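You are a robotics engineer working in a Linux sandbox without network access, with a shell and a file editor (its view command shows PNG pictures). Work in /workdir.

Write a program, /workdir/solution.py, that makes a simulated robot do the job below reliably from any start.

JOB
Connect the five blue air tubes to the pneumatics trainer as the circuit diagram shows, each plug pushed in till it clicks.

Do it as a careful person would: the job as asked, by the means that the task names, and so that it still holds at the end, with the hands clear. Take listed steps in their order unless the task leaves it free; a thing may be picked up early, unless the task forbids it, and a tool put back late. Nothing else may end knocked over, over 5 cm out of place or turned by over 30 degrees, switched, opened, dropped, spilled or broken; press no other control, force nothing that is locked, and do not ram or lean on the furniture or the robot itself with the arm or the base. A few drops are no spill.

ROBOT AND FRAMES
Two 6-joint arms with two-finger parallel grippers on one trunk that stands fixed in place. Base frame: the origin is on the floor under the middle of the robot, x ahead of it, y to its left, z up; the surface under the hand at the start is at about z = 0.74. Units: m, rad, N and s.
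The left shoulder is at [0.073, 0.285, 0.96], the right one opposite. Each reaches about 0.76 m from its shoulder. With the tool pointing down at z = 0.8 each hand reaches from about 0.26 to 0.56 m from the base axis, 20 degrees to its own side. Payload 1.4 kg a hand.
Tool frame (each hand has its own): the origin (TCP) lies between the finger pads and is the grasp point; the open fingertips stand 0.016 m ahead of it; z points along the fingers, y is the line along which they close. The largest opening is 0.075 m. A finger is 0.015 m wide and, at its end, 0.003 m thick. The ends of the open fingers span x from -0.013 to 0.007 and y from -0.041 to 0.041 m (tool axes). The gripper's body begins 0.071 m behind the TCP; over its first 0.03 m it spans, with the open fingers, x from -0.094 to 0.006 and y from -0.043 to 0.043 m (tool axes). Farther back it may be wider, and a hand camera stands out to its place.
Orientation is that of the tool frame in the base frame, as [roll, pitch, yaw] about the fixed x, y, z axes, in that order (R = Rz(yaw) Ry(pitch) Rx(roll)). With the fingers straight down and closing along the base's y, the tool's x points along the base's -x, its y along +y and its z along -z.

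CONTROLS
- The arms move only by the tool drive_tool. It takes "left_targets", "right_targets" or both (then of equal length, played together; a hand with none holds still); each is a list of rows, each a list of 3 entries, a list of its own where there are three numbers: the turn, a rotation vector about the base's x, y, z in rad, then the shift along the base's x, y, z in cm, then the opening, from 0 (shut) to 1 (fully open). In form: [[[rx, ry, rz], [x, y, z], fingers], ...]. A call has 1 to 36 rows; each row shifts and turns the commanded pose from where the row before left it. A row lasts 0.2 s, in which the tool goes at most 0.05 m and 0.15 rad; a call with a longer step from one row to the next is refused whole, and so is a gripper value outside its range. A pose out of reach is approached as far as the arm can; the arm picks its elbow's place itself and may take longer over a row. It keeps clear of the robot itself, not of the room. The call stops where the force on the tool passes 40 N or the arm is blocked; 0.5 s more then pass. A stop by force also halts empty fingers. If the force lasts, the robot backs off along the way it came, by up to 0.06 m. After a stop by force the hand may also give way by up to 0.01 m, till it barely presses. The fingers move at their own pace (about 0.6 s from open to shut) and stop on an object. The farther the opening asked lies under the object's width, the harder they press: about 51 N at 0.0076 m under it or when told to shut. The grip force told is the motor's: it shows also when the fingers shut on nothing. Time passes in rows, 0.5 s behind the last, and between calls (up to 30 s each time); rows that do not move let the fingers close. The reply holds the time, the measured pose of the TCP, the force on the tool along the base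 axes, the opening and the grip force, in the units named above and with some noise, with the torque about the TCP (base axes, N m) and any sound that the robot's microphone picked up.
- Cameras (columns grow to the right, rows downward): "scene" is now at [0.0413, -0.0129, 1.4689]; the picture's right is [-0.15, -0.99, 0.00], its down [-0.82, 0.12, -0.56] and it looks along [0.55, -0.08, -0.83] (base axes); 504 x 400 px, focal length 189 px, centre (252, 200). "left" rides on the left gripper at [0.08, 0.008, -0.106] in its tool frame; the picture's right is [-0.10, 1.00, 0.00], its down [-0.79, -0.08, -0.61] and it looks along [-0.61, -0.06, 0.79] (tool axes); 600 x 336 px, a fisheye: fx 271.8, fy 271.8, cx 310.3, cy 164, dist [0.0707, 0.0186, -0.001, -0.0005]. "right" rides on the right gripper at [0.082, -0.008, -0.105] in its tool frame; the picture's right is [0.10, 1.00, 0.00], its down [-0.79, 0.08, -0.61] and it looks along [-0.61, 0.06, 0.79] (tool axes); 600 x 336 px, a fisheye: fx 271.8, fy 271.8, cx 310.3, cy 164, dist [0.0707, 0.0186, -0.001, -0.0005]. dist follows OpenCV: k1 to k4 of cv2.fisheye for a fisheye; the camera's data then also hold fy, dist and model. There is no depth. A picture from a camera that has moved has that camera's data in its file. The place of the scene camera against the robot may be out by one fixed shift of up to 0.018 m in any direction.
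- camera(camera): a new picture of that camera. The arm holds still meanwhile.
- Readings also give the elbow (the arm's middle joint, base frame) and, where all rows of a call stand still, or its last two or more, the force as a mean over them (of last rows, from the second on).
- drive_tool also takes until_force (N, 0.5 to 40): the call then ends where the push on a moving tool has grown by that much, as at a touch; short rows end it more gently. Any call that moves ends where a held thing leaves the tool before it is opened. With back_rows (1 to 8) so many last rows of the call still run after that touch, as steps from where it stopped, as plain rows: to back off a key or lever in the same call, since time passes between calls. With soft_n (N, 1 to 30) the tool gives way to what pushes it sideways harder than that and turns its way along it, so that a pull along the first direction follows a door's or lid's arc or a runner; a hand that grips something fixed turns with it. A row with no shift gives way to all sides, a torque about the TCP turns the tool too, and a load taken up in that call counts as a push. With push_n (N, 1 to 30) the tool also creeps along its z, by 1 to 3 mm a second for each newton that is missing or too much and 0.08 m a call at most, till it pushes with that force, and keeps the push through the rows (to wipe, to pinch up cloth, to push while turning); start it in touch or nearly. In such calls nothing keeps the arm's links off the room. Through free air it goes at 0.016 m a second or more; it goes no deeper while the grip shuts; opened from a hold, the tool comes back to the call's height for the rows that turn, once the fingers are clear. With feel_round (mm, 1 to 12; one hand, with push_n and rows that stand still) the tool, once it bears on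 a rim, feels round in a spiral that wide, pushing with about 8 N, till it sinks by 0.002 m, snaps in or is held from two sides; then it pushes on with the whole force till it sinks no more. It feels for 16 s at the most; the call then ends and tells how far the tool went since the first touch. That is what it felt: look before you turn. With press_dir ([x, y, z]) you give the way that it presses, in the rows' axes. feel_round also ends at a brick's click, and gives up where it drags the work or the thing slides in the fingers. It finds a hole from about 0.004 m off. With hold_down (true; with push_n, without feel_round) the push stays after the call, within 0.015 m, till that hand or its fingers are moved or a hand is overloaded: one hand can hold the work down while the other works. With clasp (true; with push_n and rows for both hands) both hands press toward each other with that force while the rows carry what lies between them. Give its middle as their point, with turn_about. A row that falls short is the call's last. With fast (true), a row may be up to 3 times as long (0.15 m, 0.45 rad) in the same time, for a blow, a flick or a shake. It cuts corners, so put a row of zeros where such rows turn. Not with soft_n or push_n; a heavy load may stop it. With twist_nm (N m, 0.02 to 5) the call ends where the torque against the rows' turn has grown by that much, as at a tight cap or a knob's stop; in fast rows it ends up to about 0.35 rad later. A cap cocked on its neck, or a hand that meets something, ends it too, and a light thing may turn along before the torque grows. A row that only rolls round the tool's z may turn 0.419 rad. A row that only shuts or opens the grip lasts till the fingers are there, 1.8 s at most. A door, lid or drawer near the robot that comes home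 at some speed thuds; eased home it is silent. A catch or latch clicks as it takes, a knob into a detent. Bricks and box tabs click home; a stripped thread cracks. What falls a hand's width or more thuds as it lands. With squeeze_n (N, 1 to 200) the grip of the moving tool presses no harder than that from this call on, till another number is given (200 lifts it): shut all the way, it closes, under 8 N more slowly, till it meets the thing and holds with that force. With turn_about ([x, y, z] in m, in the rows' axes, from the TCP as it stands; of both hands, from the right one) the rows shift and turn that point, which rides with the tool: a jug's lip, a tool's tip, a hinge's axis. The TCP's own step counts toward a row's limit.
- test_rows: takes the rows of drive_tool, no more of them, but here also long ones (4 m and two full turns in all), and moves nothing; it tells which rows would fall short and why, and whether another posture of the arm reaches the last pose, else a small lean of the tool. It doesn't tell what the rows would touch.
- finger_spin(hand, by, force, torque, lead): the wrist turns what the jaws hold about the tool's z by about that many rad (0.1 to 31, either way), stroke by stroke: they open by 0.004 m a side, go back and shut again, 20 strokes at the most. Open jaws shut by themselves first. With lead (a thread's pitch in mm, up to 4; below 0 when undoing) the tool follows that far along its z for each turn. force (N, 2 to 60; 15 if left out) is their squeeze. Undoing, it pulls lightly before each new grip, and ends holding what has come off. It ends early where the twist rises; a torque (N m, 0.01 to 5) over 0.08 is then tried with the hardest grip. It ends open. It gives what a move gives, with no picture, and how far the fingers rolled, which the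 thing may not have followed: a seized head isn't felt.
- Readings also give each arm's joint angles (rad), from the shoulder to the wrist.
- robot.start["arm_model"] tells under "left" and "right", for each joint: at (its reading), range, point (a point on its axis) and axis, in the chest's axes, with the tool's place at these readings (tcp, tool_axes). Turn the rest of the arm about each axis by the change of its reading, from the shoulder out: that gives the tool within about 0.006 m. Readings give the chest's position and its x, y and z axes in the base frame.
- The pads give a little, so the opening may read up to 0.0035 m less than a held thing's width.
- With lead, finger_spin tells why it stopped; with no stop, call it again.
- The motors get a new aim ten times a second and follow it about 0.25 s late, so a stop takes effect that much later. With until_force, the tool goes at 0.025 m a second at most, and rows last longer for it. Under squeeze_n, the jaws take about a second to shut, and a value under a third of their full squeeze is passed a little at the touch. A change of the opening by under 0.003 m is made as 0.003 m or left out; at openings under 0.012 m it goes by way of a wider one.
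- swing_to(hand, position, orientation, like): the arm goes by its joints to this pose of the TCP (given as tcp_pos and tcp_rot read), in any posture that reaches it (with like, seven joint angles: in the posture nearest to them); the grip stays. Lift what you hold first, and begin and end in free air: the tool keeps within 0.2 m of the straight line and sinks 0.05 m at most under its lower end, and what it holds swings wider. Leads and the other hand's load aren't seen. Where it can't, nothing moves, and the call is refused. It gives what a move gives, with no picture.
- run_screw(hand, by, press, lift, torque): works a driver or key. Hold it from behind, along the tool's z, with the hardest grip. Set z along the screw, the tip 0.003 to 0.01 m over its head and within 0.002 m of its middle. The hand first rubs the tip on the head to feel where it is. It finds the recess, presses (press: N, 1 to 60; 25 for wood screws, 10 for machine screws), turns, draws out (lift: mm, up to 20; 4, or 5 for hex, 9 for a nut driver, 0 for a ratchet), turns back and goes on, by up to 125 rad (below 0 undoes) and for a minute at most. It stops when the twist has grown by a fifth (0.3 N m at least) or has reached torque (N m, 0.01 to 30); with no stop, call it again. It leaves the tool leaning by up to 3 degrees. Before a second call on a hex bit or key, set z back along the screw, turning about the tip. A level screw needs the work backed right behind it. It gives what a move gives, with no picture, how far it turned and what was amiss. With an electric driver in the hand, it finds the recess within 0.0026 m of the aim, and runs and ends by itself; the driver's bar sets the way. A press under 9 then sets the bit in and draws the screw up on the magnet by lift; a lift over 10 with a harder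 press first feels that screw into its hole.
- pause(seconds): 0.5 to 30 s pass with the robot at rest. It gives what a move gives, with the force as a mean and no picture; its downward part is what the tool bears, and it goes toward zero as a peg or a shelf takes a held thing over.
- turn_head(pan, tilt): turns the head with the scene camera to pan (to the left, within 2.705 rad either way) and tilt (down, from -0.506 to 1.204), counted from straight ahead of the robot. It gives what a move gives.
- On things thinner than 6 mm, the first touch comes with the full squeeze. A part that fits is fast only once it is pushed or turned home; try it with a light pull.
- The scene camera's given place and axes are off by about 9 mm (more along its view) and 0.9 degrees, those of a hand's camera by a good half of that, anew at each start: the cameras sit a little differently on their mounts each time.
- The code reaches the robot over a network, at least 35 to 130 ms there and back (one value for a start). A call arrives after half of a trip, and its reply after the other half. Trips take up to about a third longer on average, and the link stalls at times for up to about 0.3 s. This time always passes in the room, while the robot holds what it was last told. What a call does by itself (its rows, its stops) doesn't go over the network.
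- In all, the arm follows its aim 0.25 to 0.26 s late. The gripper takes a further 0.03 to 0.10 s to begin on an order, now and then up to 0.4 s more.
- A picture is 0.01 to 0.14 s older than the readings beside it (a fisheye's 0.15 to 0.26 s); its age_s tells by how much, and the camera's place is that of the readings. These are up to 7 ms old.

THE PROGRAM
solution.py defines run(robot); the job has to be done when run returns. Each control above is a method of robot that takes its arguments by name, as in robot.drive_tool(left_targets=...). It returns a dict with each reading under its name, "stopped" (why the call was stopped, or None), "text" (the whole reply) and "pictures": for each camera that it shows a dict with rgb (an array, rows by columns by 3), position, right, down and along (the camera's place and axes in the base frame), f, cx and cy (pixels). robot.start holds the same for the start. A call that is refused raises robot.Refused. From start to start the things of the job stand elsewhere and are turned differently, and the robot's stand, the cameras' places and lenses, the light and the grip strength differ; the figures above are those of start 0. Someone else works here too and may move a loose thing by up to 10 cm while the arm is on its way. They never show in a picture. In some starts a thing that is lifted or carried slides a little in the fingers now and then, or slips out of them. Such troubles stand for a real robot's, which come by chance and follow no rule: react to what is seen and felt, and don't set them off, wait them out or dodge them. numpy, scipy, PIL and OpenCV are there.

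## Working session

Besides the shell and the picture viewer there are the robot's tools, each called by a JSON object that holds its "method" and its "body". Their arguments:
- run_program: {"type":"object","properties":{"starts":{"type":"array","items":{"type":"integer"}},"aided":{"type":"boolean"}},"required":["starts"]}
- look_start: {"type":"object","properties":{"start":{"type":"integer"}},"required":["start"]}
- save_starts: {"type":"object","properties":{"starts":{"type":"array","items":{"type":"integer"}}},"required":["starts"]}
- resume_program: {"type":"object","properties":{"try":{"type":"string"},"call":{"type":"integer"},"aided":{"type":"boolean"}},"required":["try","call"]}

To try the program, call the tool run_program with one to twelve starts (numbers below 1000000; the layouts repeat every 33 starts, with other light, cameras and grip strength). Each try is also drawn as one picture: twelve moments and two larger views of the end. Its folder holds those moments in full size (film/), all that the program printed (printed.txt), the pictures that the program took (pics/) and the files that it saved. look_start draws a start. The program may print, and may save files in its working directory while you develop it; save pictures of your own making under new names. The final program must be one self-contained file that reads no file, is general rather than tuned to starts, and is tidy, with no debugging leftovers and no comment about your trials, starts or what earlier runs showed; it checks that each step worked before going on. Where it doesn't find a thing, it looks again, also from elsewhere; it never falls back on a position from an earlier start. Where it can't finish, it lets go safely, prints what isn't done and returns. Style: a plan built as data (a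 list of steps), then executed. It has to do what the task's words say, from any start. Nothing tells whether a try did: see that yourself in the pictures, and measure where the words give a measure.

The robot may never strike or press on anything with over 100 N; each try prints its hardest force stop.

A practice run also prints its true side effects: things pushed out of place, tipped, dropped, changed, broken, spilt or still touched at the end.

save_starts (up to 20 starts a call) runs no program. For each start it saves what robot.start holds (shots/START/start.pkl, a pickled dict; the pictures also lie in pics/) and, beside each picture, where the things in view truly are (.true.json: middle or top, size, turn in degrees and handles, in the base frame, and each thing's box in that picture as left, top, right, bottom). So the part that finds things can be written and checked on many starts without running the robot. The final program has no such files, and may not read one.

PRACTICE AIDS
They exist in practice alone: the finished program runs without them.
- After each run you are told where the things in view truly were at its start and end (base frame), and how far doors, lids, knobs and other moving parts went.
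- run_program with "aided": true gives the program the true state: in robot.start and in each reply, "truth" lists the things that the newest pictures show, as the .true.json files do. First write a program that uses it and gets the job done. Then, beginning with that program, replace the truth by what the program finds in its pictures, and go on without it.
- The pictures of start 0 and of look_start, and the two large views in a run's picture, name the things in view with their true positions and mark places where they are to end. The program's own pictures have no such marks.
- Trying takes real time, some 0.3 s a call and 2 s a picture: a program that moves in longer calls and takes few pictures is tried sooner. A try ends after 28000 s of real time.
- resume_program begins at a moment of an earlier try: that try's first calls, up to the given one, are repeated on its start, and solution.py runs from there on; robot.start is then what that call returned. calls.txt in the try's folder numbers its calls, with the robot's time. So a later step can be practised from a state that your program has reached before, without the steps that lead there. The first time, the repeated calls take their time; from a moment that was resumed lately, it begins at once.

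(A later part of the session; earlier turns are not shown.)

```bash
cd /workdir && cat src/5_job.py
```

```text
# ---------------------------------------------------------------- the job

TILTS = {0.3: 0.1, 0.45: 0.0, 0.6: 0.15}
DRAG_TILTS = {0.0: 0.0, 0.35: 0.1}
SURVEY_VIEWS = ((0.12, 0.07, 0.17, 0.05), (0.23, 0.09, 0.18, -0.1),
                (0.23, -0.08, 0.18, -0.1), (0.12, -0.06, 0.17, 0.05))
CARRY_HEIGHT = 0.065
DRAG_COST = 1.3
FIRM_PUSHES, LIGHT_PUSHES = (22, 26), (14,)
ATTEMPTS = 12
TIME_LIMIT = 3000


def describe(pair):
    return " to ".join(PORT_NAMES[port] for port in sorted(pair))


@dataclass
class Wish:
    """A plug that might go into a port next, and the places to which it could be dragged first.

    A tube that hangs off the table is hoisted on the way there.
    """
    plug: Plug
    port: int
    cost: float
    places: list
    doubt: float = 0.0
    hoist: bool = False


class Job:
    """What is known of the trainer and the tubes, and the actions that the plan's steps call."""

    def __init__(self, robot):
        self.robot = robot
        self.arms = [Arm(robot, side) for side in ("left", "right")]
        self.calibration = None
        self.circuit = None
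        self.studies = []
        self.seated = set()
        self.busy = None
        self.tilts = {}

    @property
    def trainer(self):
        return self.calibration.trainer

    def is_done(self, pair):
        return set(pair) <= self.seated

    def missing(self):
        return [pair for pair in self.circuit if not self.is_done(pair)]

    def lacks_a_click(self):
        """Whether more plugs sit in ports than were heard to go home and stay."""
        return sum(arm.clicks - arm.pops for arm in self.arms) < len(self.seated)

    def landmarks(self):
        """Which ports and dots may serve to place a picture."""
        return np.array([port not in self.seated for port in range(len(PORTS))]
                        + [self.circuit is None] * len(DOTS))

    def use(self, arm):
        """Give the table to one arm; the other waits at the side."""
        if self.busy not in (None, arm):
            self.busy.park()
        self.busy = arm

    def before_trainer(self, distance, y, height, tilt, yaw=0.0):
        """A hand pose at a distance from the ports, a base y and a height over the table."""
        origin = self.trainer[:3, 3]
        heading = self.calibration.values[3]
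        x = origin[0] - np.tan(heading) * (y - origin[1]) - distance
        return hand_pose([x, y, origin[2] - PORT_HEIGHT + height], tilt, heading + yaw)

    def locate_trainer(self):
        for arm in self.arms:
            arm.park()
        for pan, tilt in ((0, 0.95), (0.25, 0.85), (-0.25, 0.85), (0, 0.7)):
            self.robot.turn_head(pan=pan, tilt=tilt)
            self.robot.pause(seconds=0.5)
            trainer = find_trainer(Shot(self.robot.camera(camera="scene")["pictures"]["scene"]))
            if trainer is not None:
                self.calibration = Calibration(trainer, {arm.side: arm.chain.usual for arm in self.arms})
                self.studies = []
                for arm in self.arms:
                    arm.calibration, arm.play = self.calibration, np.zeros(6)
                return
        raise Trouble("the trainer is not to be seen")

    def study(self, arm):
        """A picture of the trainer and the diagram, which is kept."""
        self.studies.append(arm.look(self.landmarks()))
        return self.studies[-1]

    def calibrate(self, arm):
        """Look at the trainer from far and near, and at the hand's own fingertips."""
        self.use(arm)
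        inner = 0.04 * arm.sign
        outer = np.clip(apply(self.trainer, PORTS[0 if arm.sign > 0 else -1])[1], -0.42, 0.42)
        middle, inward = (inner + outer) / 2, -arm.sign
        views = [(0.17, middle, 0.25, 0.5, 0.15 * inward), (0.13, inner, 0.26, 0.95, 0),
                 (0.14, outer, 0.13, 0.45, 0.4 * inward), (0.07, outer, 0.07, 0.45, 0),
                 (0.07, middle, 0.07, 0.35, -0.15 * inward), (0.09, inner, 0.07, 0.55, 0.1 * inward),
                 (0.20, middle, 0.07, 0.3, -0.35 * inward)]
        spare = [(0.2, middle, 0.2, 0.1, 0), (0.1, middle, 0.2, 0.7, 0.3 * inward),
                 (0.15, outer, 0.25, 0.2, 0.3 * inward)]
        backdrop, good = 0, 0
        for number, view in enumerate(views + spare):
            if number >= len(views) and good >= len(views) - 1 and arm.side in self.calibration.fingertips:
                break
            target = self.before_trainer(*view)
            if arm.room(target) < 0 or (view[2] < 0.1 and good < 2):
                debug("skip view", number, arm.room(target))
                continue
            arm.travel(target)
            shot = self.study(arm)
            good += len(shot.sighting.landmarks) >= 3
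            backdrop = np.maximum(backdrop, shot.rgb.mean(-1))
            tips = find_fingertips(shot, backdrop, arm.camera_in_tool)
            if tips is not None and good:
                self.calibration.add_fingertips(arm.side, shot, arm.camera_in_tool, tips)
        if good < 4 or arm.side not in self.calibration.fingertips:
            raise Trouble(f"the {arm.side} camera could not be calibrated")
        self.calibration.realign(self.studies, self.landmarks())

    def read_circuit(self):
        for y, height, tilt in ((0.1, 0.28, 0.9), (0.0, 0.32, 0.8), (0.2, 0.24, 1.0), (None, 0, 0)):
            shots = [shot for shot in self.studies if sum(mark >= len(PORTS) for mark in shot.sighting.landmarks) >= 4]
            for shot in shots:
                self.calibration.place(shot)
            self.circuit = read_diagram(shots, self.calibration.board)
            if self.circuit or y is None:
                break
            for arm in self.arms:
                self.use(arm)
                arm.travel(self.before_trainer(0.12, y * arm.sign, height, tilt))
                self.study(arm)
        if not self.circuit:
            raise Trouble("the diagram cannot be read")

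    # ------------------------------------------------------------ looking

    def port_frame(self, port):
        return self.trainer @ pose(PORTS[port])

    def arm_for(self, y):
        if self.busy is not None and y * self.busy.sign > -0.04:
            return self.busy
        return self.arms[0 if y > 0 else 1]

    def gaze(self, arm, distance, y, height, tilt):
        """A picture from the given place, or from as near to it as the arm gets."""
        for back in np.arange(0, 1.01, 0.1):
            target = self.before_trainer(distance + back * (0.2 - distance), y + back * (0.25 * arm.sign - y),
                                         height, tilt + 0.4 * back)
            if arm.room(target, elbow=0.7) > 0.05:
                break
        arm.travel(target)
        return arm.look(self.landmarks())

    def look_around(self, y):
        """Pictures of the table about a base y; a port that twice shows no plug home counts as free."""
        arm = self.arm_for(y)
        self.use(arm)
        arm.rise()
        outermost = self.port_frame(0 if arm.sign > 0 else -1)[1, 3] * arm.sign - 0.04
        outward = np.clip(arm.sign * y, 0.0, max(outermost, 0.1))
        doubtful = {port for port in self.seated if abs(self.port_frame(port)[1, 3] - y) < 0.3}
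        for shift in (0.0, 0.03):
            shots = [self.gaze(arm, distance, (outward + aside + shift) * arm.sign, height, tilt)
                     for distance, aside, height, tilt in SURVEY_VIEWS]
            doubtful = {port for port in doubtful if has_come_out(shots, seat_of(self.calibration, port))}
            if not doubtful:
                break
        if doubtful: debug("CAME OUT", doubtful)
        self.seated -= doubtful
        return shots

    def survey(self, y):
        shots = self.look_around(y)
        scene = Scene(shots, self.calibration, self.seated, [pair for pair in self.circuit if self.is_done(pair)])
        debug_scene(scene)
        return scene

    def inspect(self):
        """Look at every port once more."""
        for port in (7, 2):
            self.look_around(self.port_frame(port)[1, 3])

    # ------------------------------------------------------------ choosing

    def tilts_at(self, arm, port):
        """The tilts with which an arm can push a plug into a port, with their costs."""
        if (arm, port) not in self.tilts:
            rooms = {tilt: arm.room(self.port_frame(port) @ hand_pose([-0.022, 0, 0.011], tilt), elbow=0.6)
                     for tilt in TILTS}
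            self.tilts[arm, port] = {tilt: TILTS[tilt] + 4 * max(0.4 - room, 0)
                                     for tilt, room in rooms.items() if room > 0.12}
        return self.tilts[arm, port]

    def landing(self, first, second, spread):
        """Where the free plug lies when its tube runs from the first port in a bow spread by an angle."""
        side = np.sign(PORT_Y[second] - PORT_Y[first])
        place = [-0.004 - 0.13 * spread, PORT_Y[first] + side * (TUBE_SPAN + 0.07 * spread), PLUG_RADIUS]
        return Plug(apply(self.calibration.table, place), self.calibration.values[3] + side * spread, 0.0)

    def new_tube_wishes(self, scene, pair):
        """Each end of each loose tube, for the port on its side; the leftmost tube is best."""
        free = [plug for plug in scene.loose if scene.is_unused(plug)]
        middles = [np.mean([scene.curve(end)[:15, 1].mean() for end in (plug, scene.partner.get(plug, plug))])
                   for plug in free]
        for plug, middle in zip(free, middles):
            first, second = sorted(pair, reverse=not scene.is_left_end(plug))
            drag = (self.port_frame(first)[1, 3] - plug.centre[1]) * np.sign(second - first)
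            obstacles = scene.obstacles(plug, whole_tube=True)
            landings = [self.landing(first, second, np.clip(spread + 8 * drag, 0.1, 1.1)) for spread in (0.2, 0.5)]
            cost = (np.mean([min(crowding(other, obstacles, scene.table), 1.5) for other in landings])
                    + 3 * abs(drag) + 20 * (max(middles) - middle)
                    + 2 * (plug not in scene.partner) + 5 * max(0.5 - plug.score, 0))
            turned = plug.yaw - np.clip(plug.yaw, -1.2, 1.2) * (abs(plug.yaw) > 0.6)
            y = apply(inverse(scene.table), plug.centre)[1]
            hangs = plug not in scene.partner and apply(inverse(scene.table), scene.curve(plug)[-1])[0] < -0.26
            places = [Plug(apply(scene.table, [x, y + aside, PLUG_RADIUS]), turned, 0.0)
                      for x in ((-0.05,) if hangs else (-0.05, -0.09, -0.13)) for aside in np.linspace(-0.12, 0.12, 9)]
            yield Wish(plug, first, cost, places, doubt=8.0 * hangs, hoist=hangs)

    def other_end_wishes(self, scene, first, second):
        """The free end of the tube that is in the first port."""
        plug = scene.partner.get(scene.seated[first])
        certainty = scene.certainty(scene.seated[first])
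        debug("certainty", certainty)
        debug_partner(scene, scene.seated[first], plug)
        if plug:
            places = [self.landing(first, second, spread) for spread in np.linspace(0, 1.2, 9)]
            yield Wish(plug, second, 0.0, places, doubt=0.6 * max(8 - certainty, 0))

    def direct_grasps(self, scene, wish, caution=0):
        """Grasps that take the plug to its port; `caution` weighs what lies over its tube."""
        obstacles = scene.obstacles(wish.plug)
        cost = wish.cost + wish.doubt + caution * scene.pinning(scene.curve(wish.plug))
        for arm in self.arms:
            grasp = best_grasp(arm, wish.plug, obstacles, scene.table, self.tilts_at(arm, wish.port))
            if grasp:
                grasp.port = wish.port
                grasp.cost += cost + 0.2 * (arm is not self.busy)
                yield grasp

    def dragging_grasps(self, scene, wish, caution):
        """Grasps on the plug or its tube that drag the plug to a better place."""
        plug, obstacles = wish.plug, scene.obstacles(wish.plug)
        places = []
        for place in wish.places:
            if np.linalg.norm(place.centre - plug.centre) > 0.022:
                reached = any(self.tilts_at(arm, wish.port) and arm.room(Grasp(arm, place).hand) > 0.05
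                              for arm in self.arms)
                distance = abs(place.centre[1] - self.port_frame(wish.port)[1, 3])
                cost = (crowding(place, obstacles, scene.table) + (2 * distance if reached else 2 + 10 * distance)
                        + caution * scene.pinning(place.at(np.arange(PLUG_REAR, -0.17, -TRACE_STEP))))
                places.append((cost, place))
        handles = [plug] + [handle for handle, _, _ in scene.handles(plug, 0.024, 0.174)]
        for handle, arm in itertools.product(handles, self.arms):
            grasp = best_grasp(arm, handle, obstacles, scene.table, DRAG_TILTS, [-0.01 * (handle is plug)])
            if grasp is None:
                continue
            goals = []
            for cost, place in places:
                turn = turn_about(plug.centre, wrapped(place.yaw - plug.yaw) * Z_AXIS)
                goal = shifted(turn @ grasp.hand, (place.centre - plug.centre) * [1, 1, 0] + 0.004 * Z_AXIS)
                goals.append((cost + drag_cost(grasp.hand, goal, obstacles), goal))
            for cost, goal in sorted(goals, key=lambda entry: entry[0])[:5]:
                top = shifted(goal @ pose(turn=rotation(-0.8 * Y_AXIS)), [0, 0.1 * arm.sign, 0.38])
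                way = [top, shifted(goal, 0.015 * Z_AXIS)] if wish.hoist else [goal]
                if min(map(arm.room, way)) > 0.02:
                    grasp.way = [shifted(grasp.hand, 0.006 * Z_AXIS)] + way
                    grasp.cost += wish.cost + cost + 14 * np.linalg.norm(handle.centre - plug.centre)
                    yield grasp
                    break

    def fetching_grasps(self, scene, first, second):
        """Grasps far out on the first port's tube that lift its unseen end and lay it before the ports."""
        plug, side = scene.seated[first], np.sign(PORT_Y[second] - PORT_Y[first])
        obstacles = scene.obstacles(plug)
        for (handle, length, heading), arm in itertools.product(scene.handles(plug, 0.15, 0.28), self.arms):
            grasp = best_grasp(arm, handle, obstacles, scene.table, DRAG_TILTS, [0.0])
            place = apply(scene.table, [-0.13, PORT_Y[first] + side * (length - 0.13), PLUG_RADIUS + 0.012])
            top = place + [0.02, 0, 0.08]
            cost = 25 * abs(length - 0.25) + crowding(Plug(place, side * np.pi / 2, 0.0), obstacles, scene.table)
            for limit in (1.6, 1.2, 0.8) if grasp else ():
                angle = np.clip(wrapped(side * 0.8 - heading), -limit, limit)
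                turned = turn_about(handle.centre, angle * Z_AXIS) @ grasp.hand
                way = [shifted(grasp.hand, 0.02 * Z_AXIS), shifted(turned, top - handle.centre),
                       shifted(turned, place - handle.centre)]
                if min(map(arm.room, way)) > 0.02:
                    grasp.way = way
                    grasp.cost += cost - limit
                    yield grasp
                    break

    def choose(self, scene, pair, tried, may_fetch):
        """The best next grasp for a pair of ports; those like the ones already tried cost more."""
        def cost(grasp):
            alike = [other for other in tried if (other.port is None) == (grasp.port is None)]
            near = sum(np.linalg.norm(other.plug.centre - grasp.plug.centre) < 0.012 for other in alike)
            return grasp.cost + 1.5 * near + (grasp.port is None) * (DRAG_COST + 0.7 * len(alike))

        started = pair[0] in self.seated
        wishes = list(self.other_end_wishes(scene, *pair) if started else self.new_tube_wishes(scene, pair))
        caution = 1 + 6 * sum(grasp.port is not None for grasp in tried)
        grasps = [grasp for wish in wishes for grasp in self.direct_grasps(scene, wish, caution)]
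        for wish in sorted(wishes, key=lambda wish: wish.cost)[:3]:
            if wish.cost + DRAG_COST < min(map(cost, grasps), default=np.inf):
                grasps += self.dragging_grasps(scene, wish, caution)
        if started and may_fetch and not grasps:
            grasps += self.fetching_grasps(scene, *pair)
        debug("options", [(g.arm.side[0], g.port, round(float(g.plug.centre[1]), 3), round(float(cost(g)), 1)) for g in sorted(grasps, key=cost)[:5]])
        return min(grasps, key=cost, default=None)

    # ------------------------------------------------------------ handling

    def reach_for(self, grasp, scene):
        """Bring the open fingers round the grasp's plug or tube; a plug is measured anew on the way."""
        arm, shots = grasp.arm, scene.shots
        arm.opening = grasp.gap / FULL_OPENING
        if arm is not self.busy:
            self.use(arm)
            x, y = apply(inverse(scene.table), grasp.plug.centre)[0], grasp.plug.centre[1]
            shots = [self.gaze(arm, 0.08 - x, y + aside * arm.sign, 0.15, 0.0) for aside in (0.08, -0.06)]
        hover = grasp.hand @ pose(-0.04 * Z_AXIS)
        arm.travel(shifted(hover, 0.06 * Z_AXIS), hover)
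        close_up = arm.look(self.landmarks())
        if grasp.plug in scene.loose:
            plug = fit_plug(shots + [close_up], grasp.plug, scene.table[2, 3])
            still_there = plug_scores([close_up], np.r_[plug.centre, plug.yaw, plug.pitch][None], 2.5)[0]
            debug("refit", (plug.centre - grasp.plug.centre) * 1e3, plug.score, still_there, debug_error(plug.frame))
            if still_there[[DARK, BRASS]].max() < 0.2:
                raise Trouble("the plug is no longer where it was seen")
            grasp.plug = plug
        hand = grasp.hand
        arm.approach(hand @ pose(-0.012 * Z_AXIS), 0.012 * hand[:3, 2], grasp.gap / 2 - PLUG_RADIUS - 0.002)
        arm.glide(shifted(arm.to_read(hand), arm.aim_off), stride=0.005, rest=1)
        debug("at grasp", difference(hand, arm.true) * 1e3)

    def drag(self, grasp):
        grasp.arm.grip(0.003)
        debug("closed on tube", grasp.arm.gap)
        if grasp.arm.gap < 0.004:
            raise Trouble("the fingers did not close on the tube")
        grasp.arm.carry(*grasp.way)

    def close_on(self, grasp):
        """Grip the plug; returns its frame in the tool's."""
        grasp.arm.grip(0.0)
        debug("closed", grasp.arm.gap, difference(grasp.hand, grasp.arm.true) * 1e3)
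        if not grasp.arm.holds_plug:
            raise Trouble("the fingers did not close on the plug")
        held = inverse(grasp.arm.true) @ grasp.plug.frame
        return pose(held[:3, 3] * [1, 0, 1], rotation(np.arctan2(-held[2, 0], held[0, 0]) * Y_AXIS))

    def hand_for(self, held, port, tip):
        """The tool's pose that puts the held plug's tip at a place in a port's frame."""
        return self.port_frame(port) @ pose(tip - PLUG_TIP * X_AXIS) @ inverse(held)

    def see_held(self, arm, held, weights):
        shot = arm.look(self.landmarks(), holding=True)
        frame, scores = fit_held_plug(shot, arm.true @ held, weights)
        debug("held", arm.gap, debug_error(arm.true @ held), debug_error(frame), scores)
        if not arm.holds_plug or scores.max() < 0.4:
            raise Trouble("the plug has slipped")
        return inverse(arm.true) @ frame

    def over_table(self, port):
        """The hand's pose in which the held plug is seen against the table."""
        place = apply(self.port_frame(port), [-0.14, 0, CARRY_HEIGHT + 0.015 - PORT_HEIGHT])
        return hand_pose(place, 0.3, self.calibration.values[3])

    def present(self, arm, held, port):
        """See how the plug sits in the fingers, then bring it before the port."""
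        for _ in range(3):
            arm.carry(self.over_table(port))
            arm.glide(rest=1)
            held = self.see_held(arm, held, [0.4, 0.25, 0.35])
            arm.carry(self.hand_for(held, port, [-0.035, 0, 0.012]))
            arm.travel(self.hand_for(held, port, [-0.012, 0, 0]), stride=0.015)
            again = self.see_held(arm, held, [0, 0.4, 0.6])
            if np.linalg.norm(apply(again, COLLAR * X_AXIS) - apply(held, COLLAR * X_AXIS)) < 0.002:
                break
        return held

    def push_home(self, arm, held, port, forces=FIRM_PUSHES):
        """Push firmly, and once more if the plug moved in without a click; tells whether it clicked."""
        along, clicks, start = self.port_frame(port)[:3, 0], arm.clicks, arm.read
        for force in forces:
            ran = arm.press(shifted(arm.read, 0.003 * along), apply(held, PLUG_TIP * X_AXIS), along,
                            [5, force, force, force, 5])
            debug("pulse", force, (arm.read - start)[:3, 3] * 1e3, arm.clicks > clicks)
            if arm.clicks > clicks or not ran or (arm.read - start)[:3, 3] @ along < 0.001:
                break
        return arm.clicks > clicks

    def insert(self, arm, held, port):
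        """Feel for the port's mouth and push; tells whether the plug clicked."""
        frame, tip, clicks = self.port_frame(port), apply(held, PLUG_TIP * X_AXIS), arm.clicks
        along = frame[:3, 0]

        def tip_place():
            return apply(inverse(frame) @ arm.true, tip)

        search = TipSearch(unit(tip_place() - (inverse(frame) @ arm.true @ arm.camera_in_tool)[:3, 3]))
        for _ in range(4):
            aim = search.best_aim()
            arm.approach(self.hand_for(held, port, aim - 0.002 * X_AXIS), 0.010 * along, 0.001, 3)
            arm.press(arm.to_read(self.hand_for(held, port, aim)), tip, along, [1.5, 3, 5, 5])
            touch = tip_place()
            search.touched(touch)
            debug("probe", aim * 1e3, touch * 1e3, search.chance(touch))
            if search.chance(touch) > 0.35:
                self.push_home(arm, held, port)
                search.missed(touch)
            if arm.clicks == clicks:
                arm.glide(arm.read, shifted(arm.read, -(0.015 + max(tip_place()[0], 0)) * along), stride=0.02)
            if arm.clicks > clicks:
                return True
            if not arm.holds_plug:
                raise Trouble("the plug has slipped")
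            arm.travel(self.hand_for(held, port, aim - 0.012 * X_AXIS))
        return False

    def deliver(self, grasp):
        """Take the plug to its port and push it home; if that fails it is laid back where it was."""
        arm, port, table = grasp.arm, grasp.port, self.calibration.table
        held = self.close_on(grasp)
        stands_in_port = np.linalg.norm(grasp.plug.centre - seat_of(self.calibration, port).centre) < 0.008
        if stands_in_port and self.push_home(arm, held, port):
            return
        x, _, height = apply(inverse(table), grasp.plug.centre)
        raised = shifted(arm.true, 0.015 * Z_AXIS if height < 0.035 else -0.025 * grasp.plug.axis)
        lifted = shifted(arm.true, [min(-0.05 - x, 0), 0, max(CARRY_HEIGHT - height, 0.02)])
        try:
            arm.carry(raised, lifted)
            for _ in range(3):
                held = self.present(arm, held, port)
                if self.insert(arm, held, port):
                    return
            raise Trouble(f"the plug does not go into {PORT_NAMES[port]}")
        except Trouble:
            if arm.gap > 0.002:
                back = shifted(arm.read, min(-0.06 - apply(inverse(table), arm.true[:3, 3])[0], 0) * X_AXIS)
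                arm.glide(back, arm.to_read(lifted), arm.to_read(shifted(raised, -0.01 * Z_AXIS)), stride=0.02)
            raise

    def let_go(self, arm, gap=0.024):
        arm.glide(arm.read, stride=0.02, rest=1)
        arm.grip(gap)
        arm.glide(arm.read @ pose(-0.05 * Z_AXIS), stride=0.02)
        arm.rise()

    def plug_in(self, pair):
        """Bring one more plug into one of the pair's ports."""
        started = self.seated & set(pair)
        pair = sorted(pair, key=lambda port: port not in started)
        home = self.landing(*pair, 0.0).centre[1] if started else apply(self.trainer, PORTS[pair].mean(0))[1]
        elsewhere = itertools.cycle([home - 0.08, home + 0.08] + ([home] if started else [-0.3, 0.3, 0.0]))
        y, tried, misses = home, [], 0
        for _ in range(ATTEMPTS):
            if max(arm.clock for arm in self.arms) > TIME_LIMIT:
                raise Trouble("it takes too long")
            scene = self.survey(y)
            if self.seated & set(pair) != started:
                return
            grasp = self.choose(scene, pair, tried, may_fetch=misses > 0)
            if grasp is None:
                debug("no grasp")
                y, misses = next(elsewhere), misses + 1
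                continue
            debug("GRASP", pair, grasp.arm.side, grasp.port, apply(inverse(scene.table), grasp.plug.centre), grasp.plug.yaw, grasp.tilt, grasp.place, grasp.gap, grasp.cost, grasp.way and (len(grasp.way), difference(grasp.hand, grasp.way[-1]).round(2)))
            if abs(grasp.plug.centre[1] - y) > 0.25:
                y = grasp.plug.centre[1]
                continue
            tried.append(grasp)
            try:
                self.reach_for(grasp, scene)
                if grasp.port is None:
                    self.drag(grasp)
                else:
                    self.deliver(grasp)
                    self.seated.add(grasp.port)
                    return
            except Trouble as trouble:
                debug("TROUBLE", trouble)
                print(f"While connecting {describe(pair)}: {trouble}")
            finally:
                self.let_go(grasp.arm, min(grasp.gap, 0.024))
        raise Trouble("no plug could be brought in")

    def connect(self, pair):
        for _ in range(5):
            if self.is_done(pair):
                return
            self.plug_in(pair)
        if not self.is_done(pair):
            raise Trouble("the plugs do not stay in")

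    def secure(self, port):
        """Press a seated plug in once more, since a pull on its tube may have eased it out a little."""
        scene = self.survey(self.port_frame(port)[1, 3])
        if port not in self.seated:
            raise Trouble("it has come out")
        grasps = list(self.direct_grasps(scene, Wish(scene.seated[port], port, 0.0, [])))
        if not grasps:
            raise Trouble("no hand gets at it")
        grasp = min(grasps, key=lambda grasp: grasp.cost)
        try:
            self.reach_for(grasp, scene)
            self.push_home(grasp.arm, self.close_on(grasp), port, FIRM_PUSHES if self.lacks_a_click() else LIGHT_PUSHES)
        finally:
            self.let_go(grasp.arm, min(grasp.gap, 0.024))
```

```bash
cd /workdir && cat src/2_plugs.py src/4_grasp.py
```

```text
# ---------------------------------------------------------------- plugs and tubes

DARK, BRASS, BLUE, SEEN = range(4)
LOOSE, HANGING, RIGID = range(3)
TRACE_STEP, LENGTH_SPREAD = 0.006, 0.004
SINGLE_COST = 25


def gripper_mask(shot, camera_in_tool, gap):
    """Which pixels the hand's own fingers and body leave free."""
    finger = np.array([[0.006, 0, 0.016], [-0.005, 0, 0.016], [-0.024, 0, -0.01], [-0.046, 0, -0.035],
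                       [-0.046, 0, -0.07], [0.006, 0, -0.07], [0.006, 0.003, 0.016],
                       [0.006, 0.006, -0.01], [0.006, 0.025, -0.06], [0.006, 0.025, -0.07]])
    body = list(itertools.product([0.006], np.linspace(-0.062, 0.062, 9), [-0.054, -0.12]))
    hidden = np.zeros(shot.rgb.shape[:2], np.uint8)
    for part in ((finger + [0, gap / 2, 0]) * [1, -1, 1], finger + [0, gap / 2, 0], body):
        cv2.fillConvexPoly(hidden, cv2.convexHull(np.int32(shot.pixels(part, camera_in_tool))), 1)
    return cv2.dilate(hidden, np.ones((7, 7), np.uint8)) == 0


def colour_layers(shot, table, free):
    """How dark, brassy and blue each pixel is against the table, and whether it is seen."""
    probes = plane_grid(table, (-0.28, -0.02), (-0.7, 0.1), 0.01)
    usable = shot.sample(free.astype(np.float32), probes) > 0.99
    samples = shot.sample(shot.rgb, probes[usable]) if usable.sum() > 20 else shot.rgb[free]
    ratio = shot.rgb / (np.median(samples, 0) + 1)
    warmth = (ratio[..., 0] - ratio[..., 2]) / (ratio.mean(-1) + 0.1)
    light = ratio.max(-1)
    around = cv2.morphologyEx(blurred(light, 1.5), cv2.MORPH_CLOSE, np.ones((41, 41), np.uint8))
    dark = (0.85 - light / np.clip(around, 0.55, 1.3)) / 0.5
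    layers = np.dstack([dark, (warmth - 0.08) / 0.5, (-warmth - 0.08) / 0.75, free])
    return np.clip(layers, 0, 1).astype(np.float32)


def side_spots(places, radius, colour):
    return [(place, radius, side * np.pi / 2, side, 0, colour) for place in places for side in (-1, 1)]


def arc_spots(place, radius, forward, colour, angles=(-0.7, -0.25, 0.25, 0.7)):
    return [(place, radius, angle, 0, forward, colour) for angle in angles]


# Spots on a plug's colour edges: place along the axis, radius, angle from the side
# that faces the camera, the edge's outward direction (sideways, forward), colour inside.
LYING_EDGES = np.array(side_spots(np.linspace(-0.009, 0.009, 4), PLUG_RADIUS, DARK)
                       + arc_spots(BODY_END, PLUG_RADIUS, 1, DARK)
                       + arc_spots(COLLAR_END, PLUG_RADIUS, -1, DARK)
                       + side_spots((-0.015, -0.019), COLLAR_RADIUS, BRASS)
                       + arc_spots(COLLAR_END, COLLAR_RADIUS, 1, BRASS)
                       + arc_spots(PLUG_REAR, TUBE_RADIUS, -1, BRASS, (-0.4, 0.4))
                       + side_spots((-0.026, -0.031, -0.036), TUBE_RADIUS, BLUE)
                       + arc_spots(PLUG_REAR, TUBE_RADIUS, 1, BLUE, (-0.4, 0.4)))
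HELD_EDGES = np.array(arc_spots(BODY_END, PLUG_RADIUS, 1, DARK, (-0.6, -0.45, -0.3, 0.3, 0.45, 0.6))
                      + arc_spots(COLLAR_END, COLLAR_RADIUS, 1, BRASS, np.linspace(-0.6, 0.6, 6))
                      + side_spots((-0.025,), TUBE_RADIUS, BLUE)
                      + arc_spots(PLUG_REAR, TUBE_RADIUS, 1, BLUE, np.linspace(-0.7, 0.7, 6)))


def edge_contrasts(shot, edges, centres, axes, reach):
    """Contrast and visibility of each edge spot for plugs at the given places.

    The colour is sampled `reach` pixels to either side of the edge.
    """
    place, radius, angle, sideways, forward, colour = edges.T
    sight = centres - shot.frame[:3, 3]
    width = np.minimum(reach * np.linalg.norm(sight, axis=1) / shot.focal[0], 0.003)
    across = unit(np.cross(axes, sight))
    basis = np.stack([axes, np.cross(axes, across), across, unit(np.cross(sight, across))], axis=1)
    spots = np.column_stack([place, radius * np.cos(angle), radius * np.sin(angle), 0 * place])
    normals = np.column_stack([0 * place, 0 * place, sideways, forward])
    spots, normals = centres[:, None] + spots @ basis, width[:, None, None] * (normals @ basis)
    inner, outer = shot.sample(shot.layers, np.array([spots - normals, spots + normals]))
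    seen = inner[..., SEEN] * outer[..., SEEN]
    return (inner - outer)[:, np.arange(len(colour)), colour.astype(int)] * seen, seen


def plug_scores(shots, candidates, reach, edges=LYING_EDGES):
    """How well plugs (x, y, z, yaw, pitch) match in each of their three colours."""
    centres, axes = candidates[:, :3], direction(candidates[:, 3], candidates[:, 4])
    contrast, seen = np.sum([edge_contrasts(shot, edges, centres, axes, reach) for shot in shots], 0)
    groups = np.eye(3)[edges[:, 5].astype(int)]
    return contrast @ groups / np.maximum(seen @ groups, groups.sum(0))


def best_near(merit, start, spread, rounds=9, count=150):
    """Cross-entropy search; `merit` gets candidates and how far the search has come."""
    random = np.random.default_rng(0)
    mean, covariance = np.array(start, float), np.diag(np.square(spread))
    for stage in np.linspace(0, 1, rounds):
        candidates = np.vstack([mean, random.multivariate_normal(mean, covariance, count)])
        elite = candidates[np.argsort(-merit(candidates, stage))[:count // 8]]
        covariance = 0.2 * covariance + 0.8 * (elite - mean).T @ (elite - mean) / len(elite)
        mean = elite.mean(0)
    return mean


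@dataclass(eq=False)
class Plug:
    centre: np.ndarray
    yaw: float
    pitch: float
    score: float = 0.0

    @property
    def axis(self):
        return direction(self.yaw, self.pitch)

    @property
    def frame(self):
        """x along the plug, y level."""
        return pose(self.centre, rotation(self.yaw * Z_AXIS) @ rotation(-self.pitch * Y_AXIS))

    def at(self, places):
        return self.centre + np.multiply.outer(places, self.axis)


def fit_plug(shots, plug, table_z):
    """The plug's place refined by the pictures; lying flat on the table is a little preferred."""
    def merit(candidates, stage):
        lowest = candidates[:, 2] - 0.012 * abs(np.sin(candidates[:, 4])) - table_z - PLUG_RADIUS
        return (plug_scores(shots, candidates, 2.6 - 1.4 * stage) @ [0.5, 0.3, 0.2]
                - 3 * abs(lowest) - 0.05 * abs(candidates[:, 4]))

    best = best_near(merit, np.r_[plug.centre, plug.yaw, plug.pitch], [0.003, 0.003, 0.003, 0.12, 0.12])
    return Plug(best[:3], wrapped(best[3]), best[4], plug_scores(shots, best[None], 1.8).min())


def fit_held_plug(shot, expected, weights):
    """The plug between the fingers: it can only have slid or tipped in their plane.

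    A picture hardly shows moves along its line of sight, so these are kept small.
    Returns the plug's frame and the scores of its three colours.
    """
    yaw, pitch = np.arctan2(expected[1, 0], expected[0, 0]), np.arcsin(expected[2, 0])
    sight = unit(expected[:3, 3] - shot.frame[:3, 3]) @ expected[:3, [0, 2]]

    def placed(moves):
        centres = expected[:3, 3] + moves[:, :2] @ expected[:3, [0, 2]].T
        return np.column_stack([centres, np.full(len(moves), yaw), pitch + moves[:, 2]])

    def merit(moves, stage):
        surprise = np.log1p(np.square(moves / [0.002, 0.002, 0.06]).sum(1)) + (moves[:, :2] @ sight / 0.004) ** 2
        return plug_scores([shot], placed(moves), 5 - 3.5 * stage, HELD_EDGES) @ weights - 0.03 * surprise

    move = best_near(merit, np.zeros(3), [0.004, 0.004, 0.15], count=400)
    return (expected @ pose([move[0], 0, move[1]], rotation(-move[2] * Y_AXIS)),
            plug_scores([shot], placed(move[None]), 2.5, HELD_EDGES)[0])


def seat_of(calibration, port):
    """A plug as it sits in a port."""
    return Plug(apply(calibration.trainer, PORTS[port] + SEATED * X_AXIS), calibration.values[3], 0.0)


def has_come_out(shots, seat):
    """Whether the pictures show the seat empty, or its plug standing out."""
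    offsets = np.array(list(itertools.product(np.arange(-0.012, 0.0031, 0.0005), np.arange(-2, 3) * 0.001, [0])))
    candidates = np.c_[apply(seat.frame, offsets), np.tile([seat.yaw, 0], (len(offsets), 1))]
    scores = plug_scores(shots, candidates, 2.0) @ [0.3, 0.4, 0.3]
    views = sum(shot.sample(shot.layers, seat.at(COLLAR))[SEEN] for shot in shots)
    if views > 1.5 and (scores.max() < 0.35 or offsets[scores.argmax(), 0] < -0.003): debug("SEAT", seat.centre[1], -offsets[scores.argmax()] * 1e3, scores.max(), views)
    return views > 1.5 and (scores.max() < 0.16 or (scores.max() > 0.45 and offsets[scores.argmax(), 0] < -0.0045))


def find_plugs(shots, table, known=()):
    """All plugs on or a little over the table, found by their brass collars."""
    table_z, guesses = table[2, 3], []
    heights, yaws = (grid.ravel() for grid in np.meshgrid(
        table_z + np.array([0.006, 0.011, 0.017, 0.024, 0.032, 0.042]), np.radians(np.arange(0, 360, 12))))
    for shot in shots:
        origin = shot.frame[:3, 3]
        brass, blue = (blurred(shot.layers[..., colour] * shot.layers[..., SEEN], 2) for colour in (BRASS, BLUE))
        near_blue = cv2.dilate(blue, np.ones((25, 25), np.uint8)) > 0.25
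        for ray in shot.rays(peaks(brass - blurred(brass, 6), (brass > 0.2) & near_blue, 9)[:40]):
            collars = origin + np.outer((heights + 0.003 - origin[2]) / min(ray[2], -0.05), ray)
            if -0.42 < apply(inverse(table), collars[0])[0] < 0.08:
                candidates = np.column_stack([collars + 0.017 * direction(yaws) - 0.003 * Z_AXIS, yaws, 0 * yaws])
                scores = plug_scores(shots, candidates, 3.0)
                scores = scores.min(1) + scores.mean(1) - 3 * (heights - heights.min())
                best = candidates[scores.argmax()]
                guesses.append((Plug(best[:3], best[3], 0.0, scores.max()), origin, ray))
    plugs = list(known)
    for guess, origin, ray in sorted(guesses, key=lambda guess: -guess[0].score):
        collars = np.reshape([plug.at(COLLAR) for plug in plugs], (-1, 3))
        if guess.score > 0.25 and (np.linalg.norm(np.cross(collars - origin, ray), axis=1) > 0.008).all():
            plug = fit_plug(shots, guess, table_z)
            least = 0.3 if apply(inverse(table), plug.centre)[0] < 0 else 0.45
            if plug.score > least and (np.linalg.norm(collars - plug.at(COLLAR), axis=1) > 0.008).all():
                plugs.append(plug)
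    return plugs[len(known):]


class TubeMap:
    """For each cell of the space over the table, how surely a tube passes through it."""

    CELL = np.array([0.002, 0.002, 0.003])

    def __init__(self, shots, table):
        self.corner = table[:3, 3] + [-0.40, -0.85, TUBE_RADIUS]
        self.shape = np.array([225, 550, 44])
        self.layers = [(shot, np.dstack([blurred(shot.layers[..., BLUE], 1.0), shot.layers[..., SEEN]]))
                       for shot in shots]
        self.cells = np.full(self.shape, np.nan, np.float32)

    def at(self, points):
        """Values from 0 to 1; a place that no picture shows is given 0.5."""
        index = np.round((points - self.corner) / self.CELL).astype(int)
        inside = ((index >= 0) & (index < self.shape)).all(-1)
        flat = np.ravel_multi_index(np.moveaxis(index, -1, 0), self.shape, mode="clip")
        new = np.unique(flat[np.isnan(self.cells.flat[flat])])
        if len(new):
            self.cells.flat[new] = self.measure(
                self.corner + np.column_stack(np.unravel_index(new, self.shape)) * self.CELL)
        return self.cells.flat[flat] * inside

    def measure(self, points):
        blue, seen = np.moveaxis([shot.sample(layers, points) for shot, layers in self.layers], -1, 0)
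        return np.exp(((seen * np.log(blue + 0.1)).sum(0) + 0.3 * np.log(0.5)) / (seen.sum(0) + 0.3)) / 1.1


def follow_tube(tube_map, start, ends, beam=1200):
    """Cheapest smooth blue curves of a tube's length from one plug: {other plug: (cost, points)}.

    Under the key None is the curve that stays on blue the longest, wherever it ends.
    """
    step = TRACE_STEP
    turns, rises = np.array(list(itertools.product([0, -0.08, 0.08, -0.18, 0.18, -0.34, 0.34], [0, -0.12, 0.12]))
                            + list(itertools.product([0, -0.2, 0.2], [-0.28, 0.28]))).T
    places, costs = start.at([PLUG_REAR]), np.zeros(1)
    yaws, pitches, bends = np.array([start.yaw + np.pi]), np.array([-start.pitch]), np.zeros(1)
    floor, history, found = tube_map.corner[2], [], {}

    def path(index):
        points = []
        for earlier, links in history[::-1]:
            points.append(earlier[index])
            index = links[index]
        return np.array([start.at(PLUG_REAR)] + points[::-1])

    for count in range(1, int((TUBE_LENGTH + 0.02) / step)):
        parents = np.repeat(np.arange(len(costs)), len(turns))
        turn, rise = np.tile(turns, len(costs)), np.tile(rises, len(costs))
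        yaws, pitches = yaws[parents] + turn, pitches[parents] + rise
        places = places[parents] + step * direction(yaws, pitches)
        costs = (costs[parents] + 3 * turn ** 2 + 6 * (turn - bends[parents]) ** 2 + 5 * rise ** 2
                 + 2 * abs(places[:, 2] - floor) - np.log(tube_map.at(places) + 0.05))
        bends = 0.6 * bends[parents] + 0.4 * turn
        order = np.argsort(costs)[:6 * beam]
        order = order[costs[order] < costs[order[0]] + 25]
        cells = np.column_stack([places[order] / [0.0025, 0.0025, 0.004], yaws[order] / 0.12, pitches[order] / 0.2])
        keys = np.round(cells).astype(np.int64) @ 1000 ** np.arange(5)
        keep = order[np.sort(np.unique(keys, return_index=True)[1])[:beam]]
        places, costs, yaws, pitches, bends = (values[keep] for values in (places, costs, yaws, pitches, bends))
        history.append((places, parents[keep]))
        if count >= 8 and costs[0] - 0.65 * count < found.get(None, (np.inf,))[0]:
            found[None] = (costs[0] - 0.65 * count, path(0))
        for end in ends if count * step > TUBE_LENGTH - 0.03 else ():
            gap = end.at(PLUG_REAR) - places
            ahead = gap @ end.axis
            askew = wrapped(yaws + np.pi * (np.cos(pitches) < 0) - end.yaw)
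            total = (costs + 0.3 * (TUBE_LENGTH / step - count) + ((gap ** 2).sum(1) - ahead ** 2) / 0.003 ** 2
                     + (askew / 0.25) ** 2 + 100 * (abs(ahead) > step)
                     + ((count * step + ahead - TUBE_LENGTH) / LENGTH_SPREAD) ** 2)
            best = total.argmin()
            if total[best] < min(costs[best] + 50, found.get(end, (np.inf,))[0]):
                found[end] = (total[best], path(best))
    return found


def cheapest_matching(plugs, costs):
    """Total cost and pairs of the best matching; a plug may stay single at a price."""
    if not plugs:
        return 0.0, []
    first, *rest = plugs
    total, pairs = cheapest_matching(rest, costs)
    choices = [(total + SINGLE_COST, pairs)]
    for other in rest:
        if (first, other) in costs:
            total, pairs = cheapest_matching([plug for plug in rest if plug is not other], costs)
            choices.append((total + costs[first, other], pairs + [(first, other)]))
    return min(choices, key=lambda choice: choice[0])


class Scene:
    """The plugs and tubes that a few pictures show, and which plugs belong together."""

    def __init__(self, shots, calibration, seated, joined):
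        self.shots, self.table = shots, calibration.table
        self.seated = {port: seat_of(calibration, port) for port in seated}
        self.loose = find_plugs(shots, self.table, list(self.seated.values()))
        self.plugs = self.loose + list(self.seated.values())
        self.partner = {self.seated[a]: self.seated[b] for pair in joined for a, b in (pair, pair[::-1])}
        self.open_ends = [plug for plug in self.plugs if plug not in self.partner]
        tube_map = TubeMap(shots, self.table)
        self.traces = {}
        for plug in self.plugs:
            ends = [self.partner[plug]] if plug in self.partner else self.open_ends
            self.traces[plug] = follow_tube(tube_map, plug, [end for end in ends if end is not plug])
        costs = {pair: self.link_cost(*pair) for pair in itertools.permutations(self.open_ends, 2)}
        self.costs = {pair: cost for pair, cost in costs.items() if cost < 2 * SINGLE_COST}
        self.total, pairs = cheapest_matching(self.open_ends, self.costs)
        single = tuple(plug for plug in self.open_ends if not any(plug in pair for pair in pairs))
        if len(self.plugs) == len(PORTS) and len(single) == 2 and self.within_reach(*single):
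            pairs.append(single)
        self.partner.update(pairs + [pair[::-1] for pair in pairs])

    def within_reach(self, one, other):
        """Whether one tube could join two plugs of which one at least is loose."""
        apart = np.linalg.norm(one.at(PLUG_REAR) - other.at(PLUG_REAR))
        return apart < TUBE_LENGTH and (one in self.loose or other in self.loose)

    def is_unused(self, plug):
        """Whether a loose plug's other end is surely in no port."""
        if plug in self.partner:
            return self.partner[plug] in self.loose
        return not any(self.within_reach(plug, seat) for seat in self.seated.values() if seat not in self.partner)

    def link_cost(self, one, other):
        """How unlikely two plugs are the ends of one tube; a part of it may be hidden."""
        found = [self.traces[a][b][0] for a, b in ((one, other), (other, one)) if b in self.traces[a]]
        costs = [np.mean(found) + 4 * (2 - len(found))] if found else [np.inf]
        apart = np.linalg.norm(one.centre - other.centre)
        if apart < 0.15 and one in self.loose and other in self.loose and not found:
            costs.append(40 + 50 * abs(apart - TUBE_SPAN) + 3 * abs(wrapped(one.yaw - other.yaw)))
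        count = round(TUBE_LENGTH / TRACE_STEP)
        first, second = (self.traces[plug][None][1][:count] for plug in (one, other))
        overlap = max(len(first) + len(second) - count, 1)
        unseen = TRACE_STEP * (count + overlap - len(first) - len(second))
        if np.linalg.norm(first[-overlap:] - second[-overlap:][::-1], axis=1).mean() < unseen + 0.045:
            costs.append(42 + 20 * unseen)
        return min(costs)

    def certainty(self, plug):
        """How much dearer the best matching is in which this plug has another partner or none."""
        link = {plug, self.partner.get(plug)}
        others = {pair: cost for pair, cost in self.costs.items() if set(pair) != link}
        return cheapest_matching(self.open_ends, others)[0] - self.total

    def curve(self, plug):
        """The tube from a plug on, to its end if that was found."""
        traces = self.traces[plug]
        return traces.get(self.partner.get(plug), traces[None])[1]

    def is_left_end(self, plug):
        """Whether the tube's bow runs to the right, seen from behind the plug."""
        if plug in self.partner and self.partner[plug] not in self.traces[plug]:
            return apply(inverse(plug.frame), self.partner[plug].centre)[1] < 0
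        steps = np.diff(self.curve(plug), axis=0)
        return wrapped(np.diff(np.arctan2(steps[:, 1], steps[:, 0]))).sum() > 0

    def pinning(self, curve):
        """How hard a tube's start is to lift: very under a seated end, a little under a hanging bow."""
        worst = 0.0
        for seat in self.seated.values():
            is_joined = self.partner.get(seat) in self.seated.values()
            tube = np.vstack([seat.at([0.0, COLLAR_END]), self.curve(seat)[:32 if is_joined else 11]])
            x, y, z = np.moveaxis(tube - curve[:25, None], -1, 0)
            crossings = (np.hypot(x, y) < 0.006) & (z > 0.004)
            worst = max(worst, 4.0 * crossings[:12, :13].any(), 0.5 * crossings.any())
        return worst

    def handles(self, plug, near, far):
        """Places to hold a plug's tube between two lengths of it, as made-up plugs.

        Each comes with its length, and the yaw in which the tube runs on from there.
        """
        curve = self.curve(plug)
        for k in range(round(near / TRACE_STEP), min(len(curve) - 2, round(far / TRACE_STEP)), 3):
            x, y, _ = curve[k + 2] - curve[k - 2]
            centre = np.r_[curve[k, :2], max(curve[k, 2] - 0.004, self.table[2, 3] + PLUG_RADIUS - 0.001)]
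            for way in (1, -1):
                yield Plug(centre, np.arctan2(way * y, way * x), 0.0), k * TRACE_STEP, np.arctan2(y, x)

    def obstacles(self, plug, whole_tube=False):
        """Balls (x, y, z, radius, kind) of everything but a plug and its half, or all, of the tube."""
        balls = [np.zeros((0, 5))]
        for other in self.plugs:
            is_partner = other is self.partner.get(plug)
            if other is plug or (is_partner and whole_tube):
                continue
            is_loose = other in self.loose
            hangs = not is_loose and self.partner.get(other) not in self.loose
            balls.append([[*centre, PLUG_RADIUS, LOOSE if is_loose else RIGID]
                          for centre in other.at(np.linspace(-0.017, 0.013, 7))])
            balls.append([[*centre, TUBE_RADIUS, HANGING if hangs else LOOSE]
                          for centre in self.curve(other)[:26 if is_partner else 36]])
        return np.vstack(balls)

# ---------------------------------------------------------------- grasps

@dataclass
class Grasp:
    """A way to take a plug: the hand's tilt against it, the place along it, the opening.

    The plug then goes into `port`, or the hand drags it through the poses of `way`.
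    """
    arm: Arm
    plug: Plug
    tilt: float = 0.45
    place: float = -0.01
    gap: float = 0.03
    cost: float = 0.0
    port: int = None
    way: list = None

    @property
    def hand(self):
        """The tool's pose, with the fingertips level with the plug's underside."""
        lowest = 0.016 * np.cos(self.tilt) + 0.0055 * np.sin(self.tilt)
        return self.plug.frame @ hand_pose([self.place, 0, lowest - PLUG_RADIUS], self.tilt)

    def hindrance(self, obstacles, table):
        """How deep the fingers, on their way down, would come into other things."""
        hand = self.hand
        x, y, z = apply(inverse(hand), obstacles[:, :3]).T
        radius, kind = obstacles[:, 3:].T
        front = np.interp(z, [-0.035, -0.01, 0.0085, 0.016], [-0.046, -0.024, -0.0125, -0.005])
        thickness = np.interp(z, [-0.062, -0.03, -0.008, 0.016], [0.025, 0.012, 0.004, 0.003])
        beside = np.max([front - x, x - 0.0055, z - 0.016], 0) - radius
        outside = abs(y) - self.gap / 2 - radius
        struck = np.maximum(beside, outside - np.where(kind == RIGID, thickness, 0.003))
        brushed = np.maximum(beside, outside - thickness)
        corners = [[x, side * (self.gap / 2 + 0.004), z] for side in (-1, 1)
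                   for x, z in ((0.0055, 0.016), (-0.0125, 0.0085), (-0.024, -0.01))]
        to_trainer = -apply(inverse(table) @ hand, corners)[:, 0].max()
        overhang = apply(inverse(table) @ hand, HAND_OUTLINE)[:, 1].max() - SIDE_ROOM
        return (max(0.003 - min(struck.min(initial=1), to_trainer), 0)
                + 0.15 * max(0.003 - brushed.min(initial=1), 0) + 0.2 * max(overhang, 0))


def best_grasp(arm, plug, obstacles, table, tilts, places=(-0.010, -0.006, -0.014)):
    """The least hindered grasp; `tilts` gives the extra cost of each tilt that may be used."""
    grasps = []
    for tilt, extra in tilts.items():
        room = arm.room(Grasp(arm, plug, tilt).hand)
        if room > 0.02:
            for place, gap in itertools.product(places, (0.03, 0.024, 0.019)):
                grasp = Grasp(arm, plug, tilt, place, gap)
                depth = grasp.hindrance(obstacles, table)
                grasp.cost = (400 * depth + 1000 * max(depth - 0.005, 0) + extra + 2 * max(0.15 - room, 0)
                              + 40 * abs(place - places[0]) + 20 * (0.03 - gap))
                grasps.append(grasp)
    return min(grasps, key=lambda grasp: grasp.cost, default=None)


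def crowding(plug, obstacles, table):
    """How badly a plug would lie that is expected somewhere near the given place."""
    return 150 * Grasp(None, plug, gap=0.045).hindrance(obstacles, table)


def drag_cost(start, end, obstacles):
    """The cost of moving shut fingers over the table: the way, and how far they push hanging tubes."""
    fixed = obstacles[obstacles[:, 4] != LOOSE]
    way = np.linspace(start[:2, 3], end[:2, 3], 20)
    gaps = np.linalg.norm(way[:, None] - fixed[:, :2], axis=-1) - fixed[:, 3] - 0.01
    touching = np.maximum.accumulate((gaps < 0).any(1))
    length = np.linalg.norm(way[-1] - way[0])
    pushed = length * touching.mean()
    return (3 * length + 30 * pushed + 200 * max(pushed - 0.035, 0)
            + 20 * (gaps[:, fixed[:, 4] == RIGID] < 0.005).any())


class TipSearch:
    """Where the held plug's tip truly is against where it is thought to be, as weighted guesses.

    The camera leaves most doubt along its line of sight; each touch at the port narrows it.
    """

    MOUTH_RADIUS, FACE_RADIUS = 0.0025, 0.008
    MOUTH_DEPTH, FACE_DEPTH, WALL_DEPTH = 0.0039, 0.002, 0.013

    def __init__(self, sight, count=6000):
        random = np.random.default_rng(0)

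        def scatter(usual, rare):
            spread = np.where(random.random((count, 1)) < 0.8, usual, rare)
            return spread * random.normal(size=spread.shape)

        self.errors = scatter([0.0012], [0.005]) * sight + scatter([0.0009] * 3, [0.0025] * 3)
        self.weights = np.full(count, 1 / count)

    def _radii(self, tip):
        return np.linalg.norm((tip + self.errors)[:, 1:], axis=1)

    def _weigh(self, likelihood):
        self.weights = self.weights * likelihood / (self.weights @ likelihood)

    def chance(self, tip):
        """That the tip, thought to be at this place, is in the port's mouth."""
        return self.weights @ (self._radii(tip) < self.MOUTH_RADIUS)

    def best_aim(self):
        aims = -self.errors[np.random.default_rng(0).choice(len(self.weights), 150, p=self.weights)]
        near = self.weights * (self._radii(max(aims, key=self.chance)) < self.MOUTH_RADIUS)
        return -near @ self.errors / near.sum()

    def touched(self, tip):
        radii = self._radii(tip)
        depths = np.select([radii < self.MOUTH_RADIUS, radii < self.FACE_RADIUS],
                           [self.MOUTH_DEPTH, self.FACE_DEPTH], self.WALL_DEPTH)
        self._weigh(np.exp(-0.5 * ((tip[0] + self.errors[:, 0] - depths) / 0.0007) ** 2) + 0.003)

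    def missed(self, tip):
        self._weigh(np.where(self._radii(tip) < self.MOUTH_RADIUS, 0.08, 1))
```

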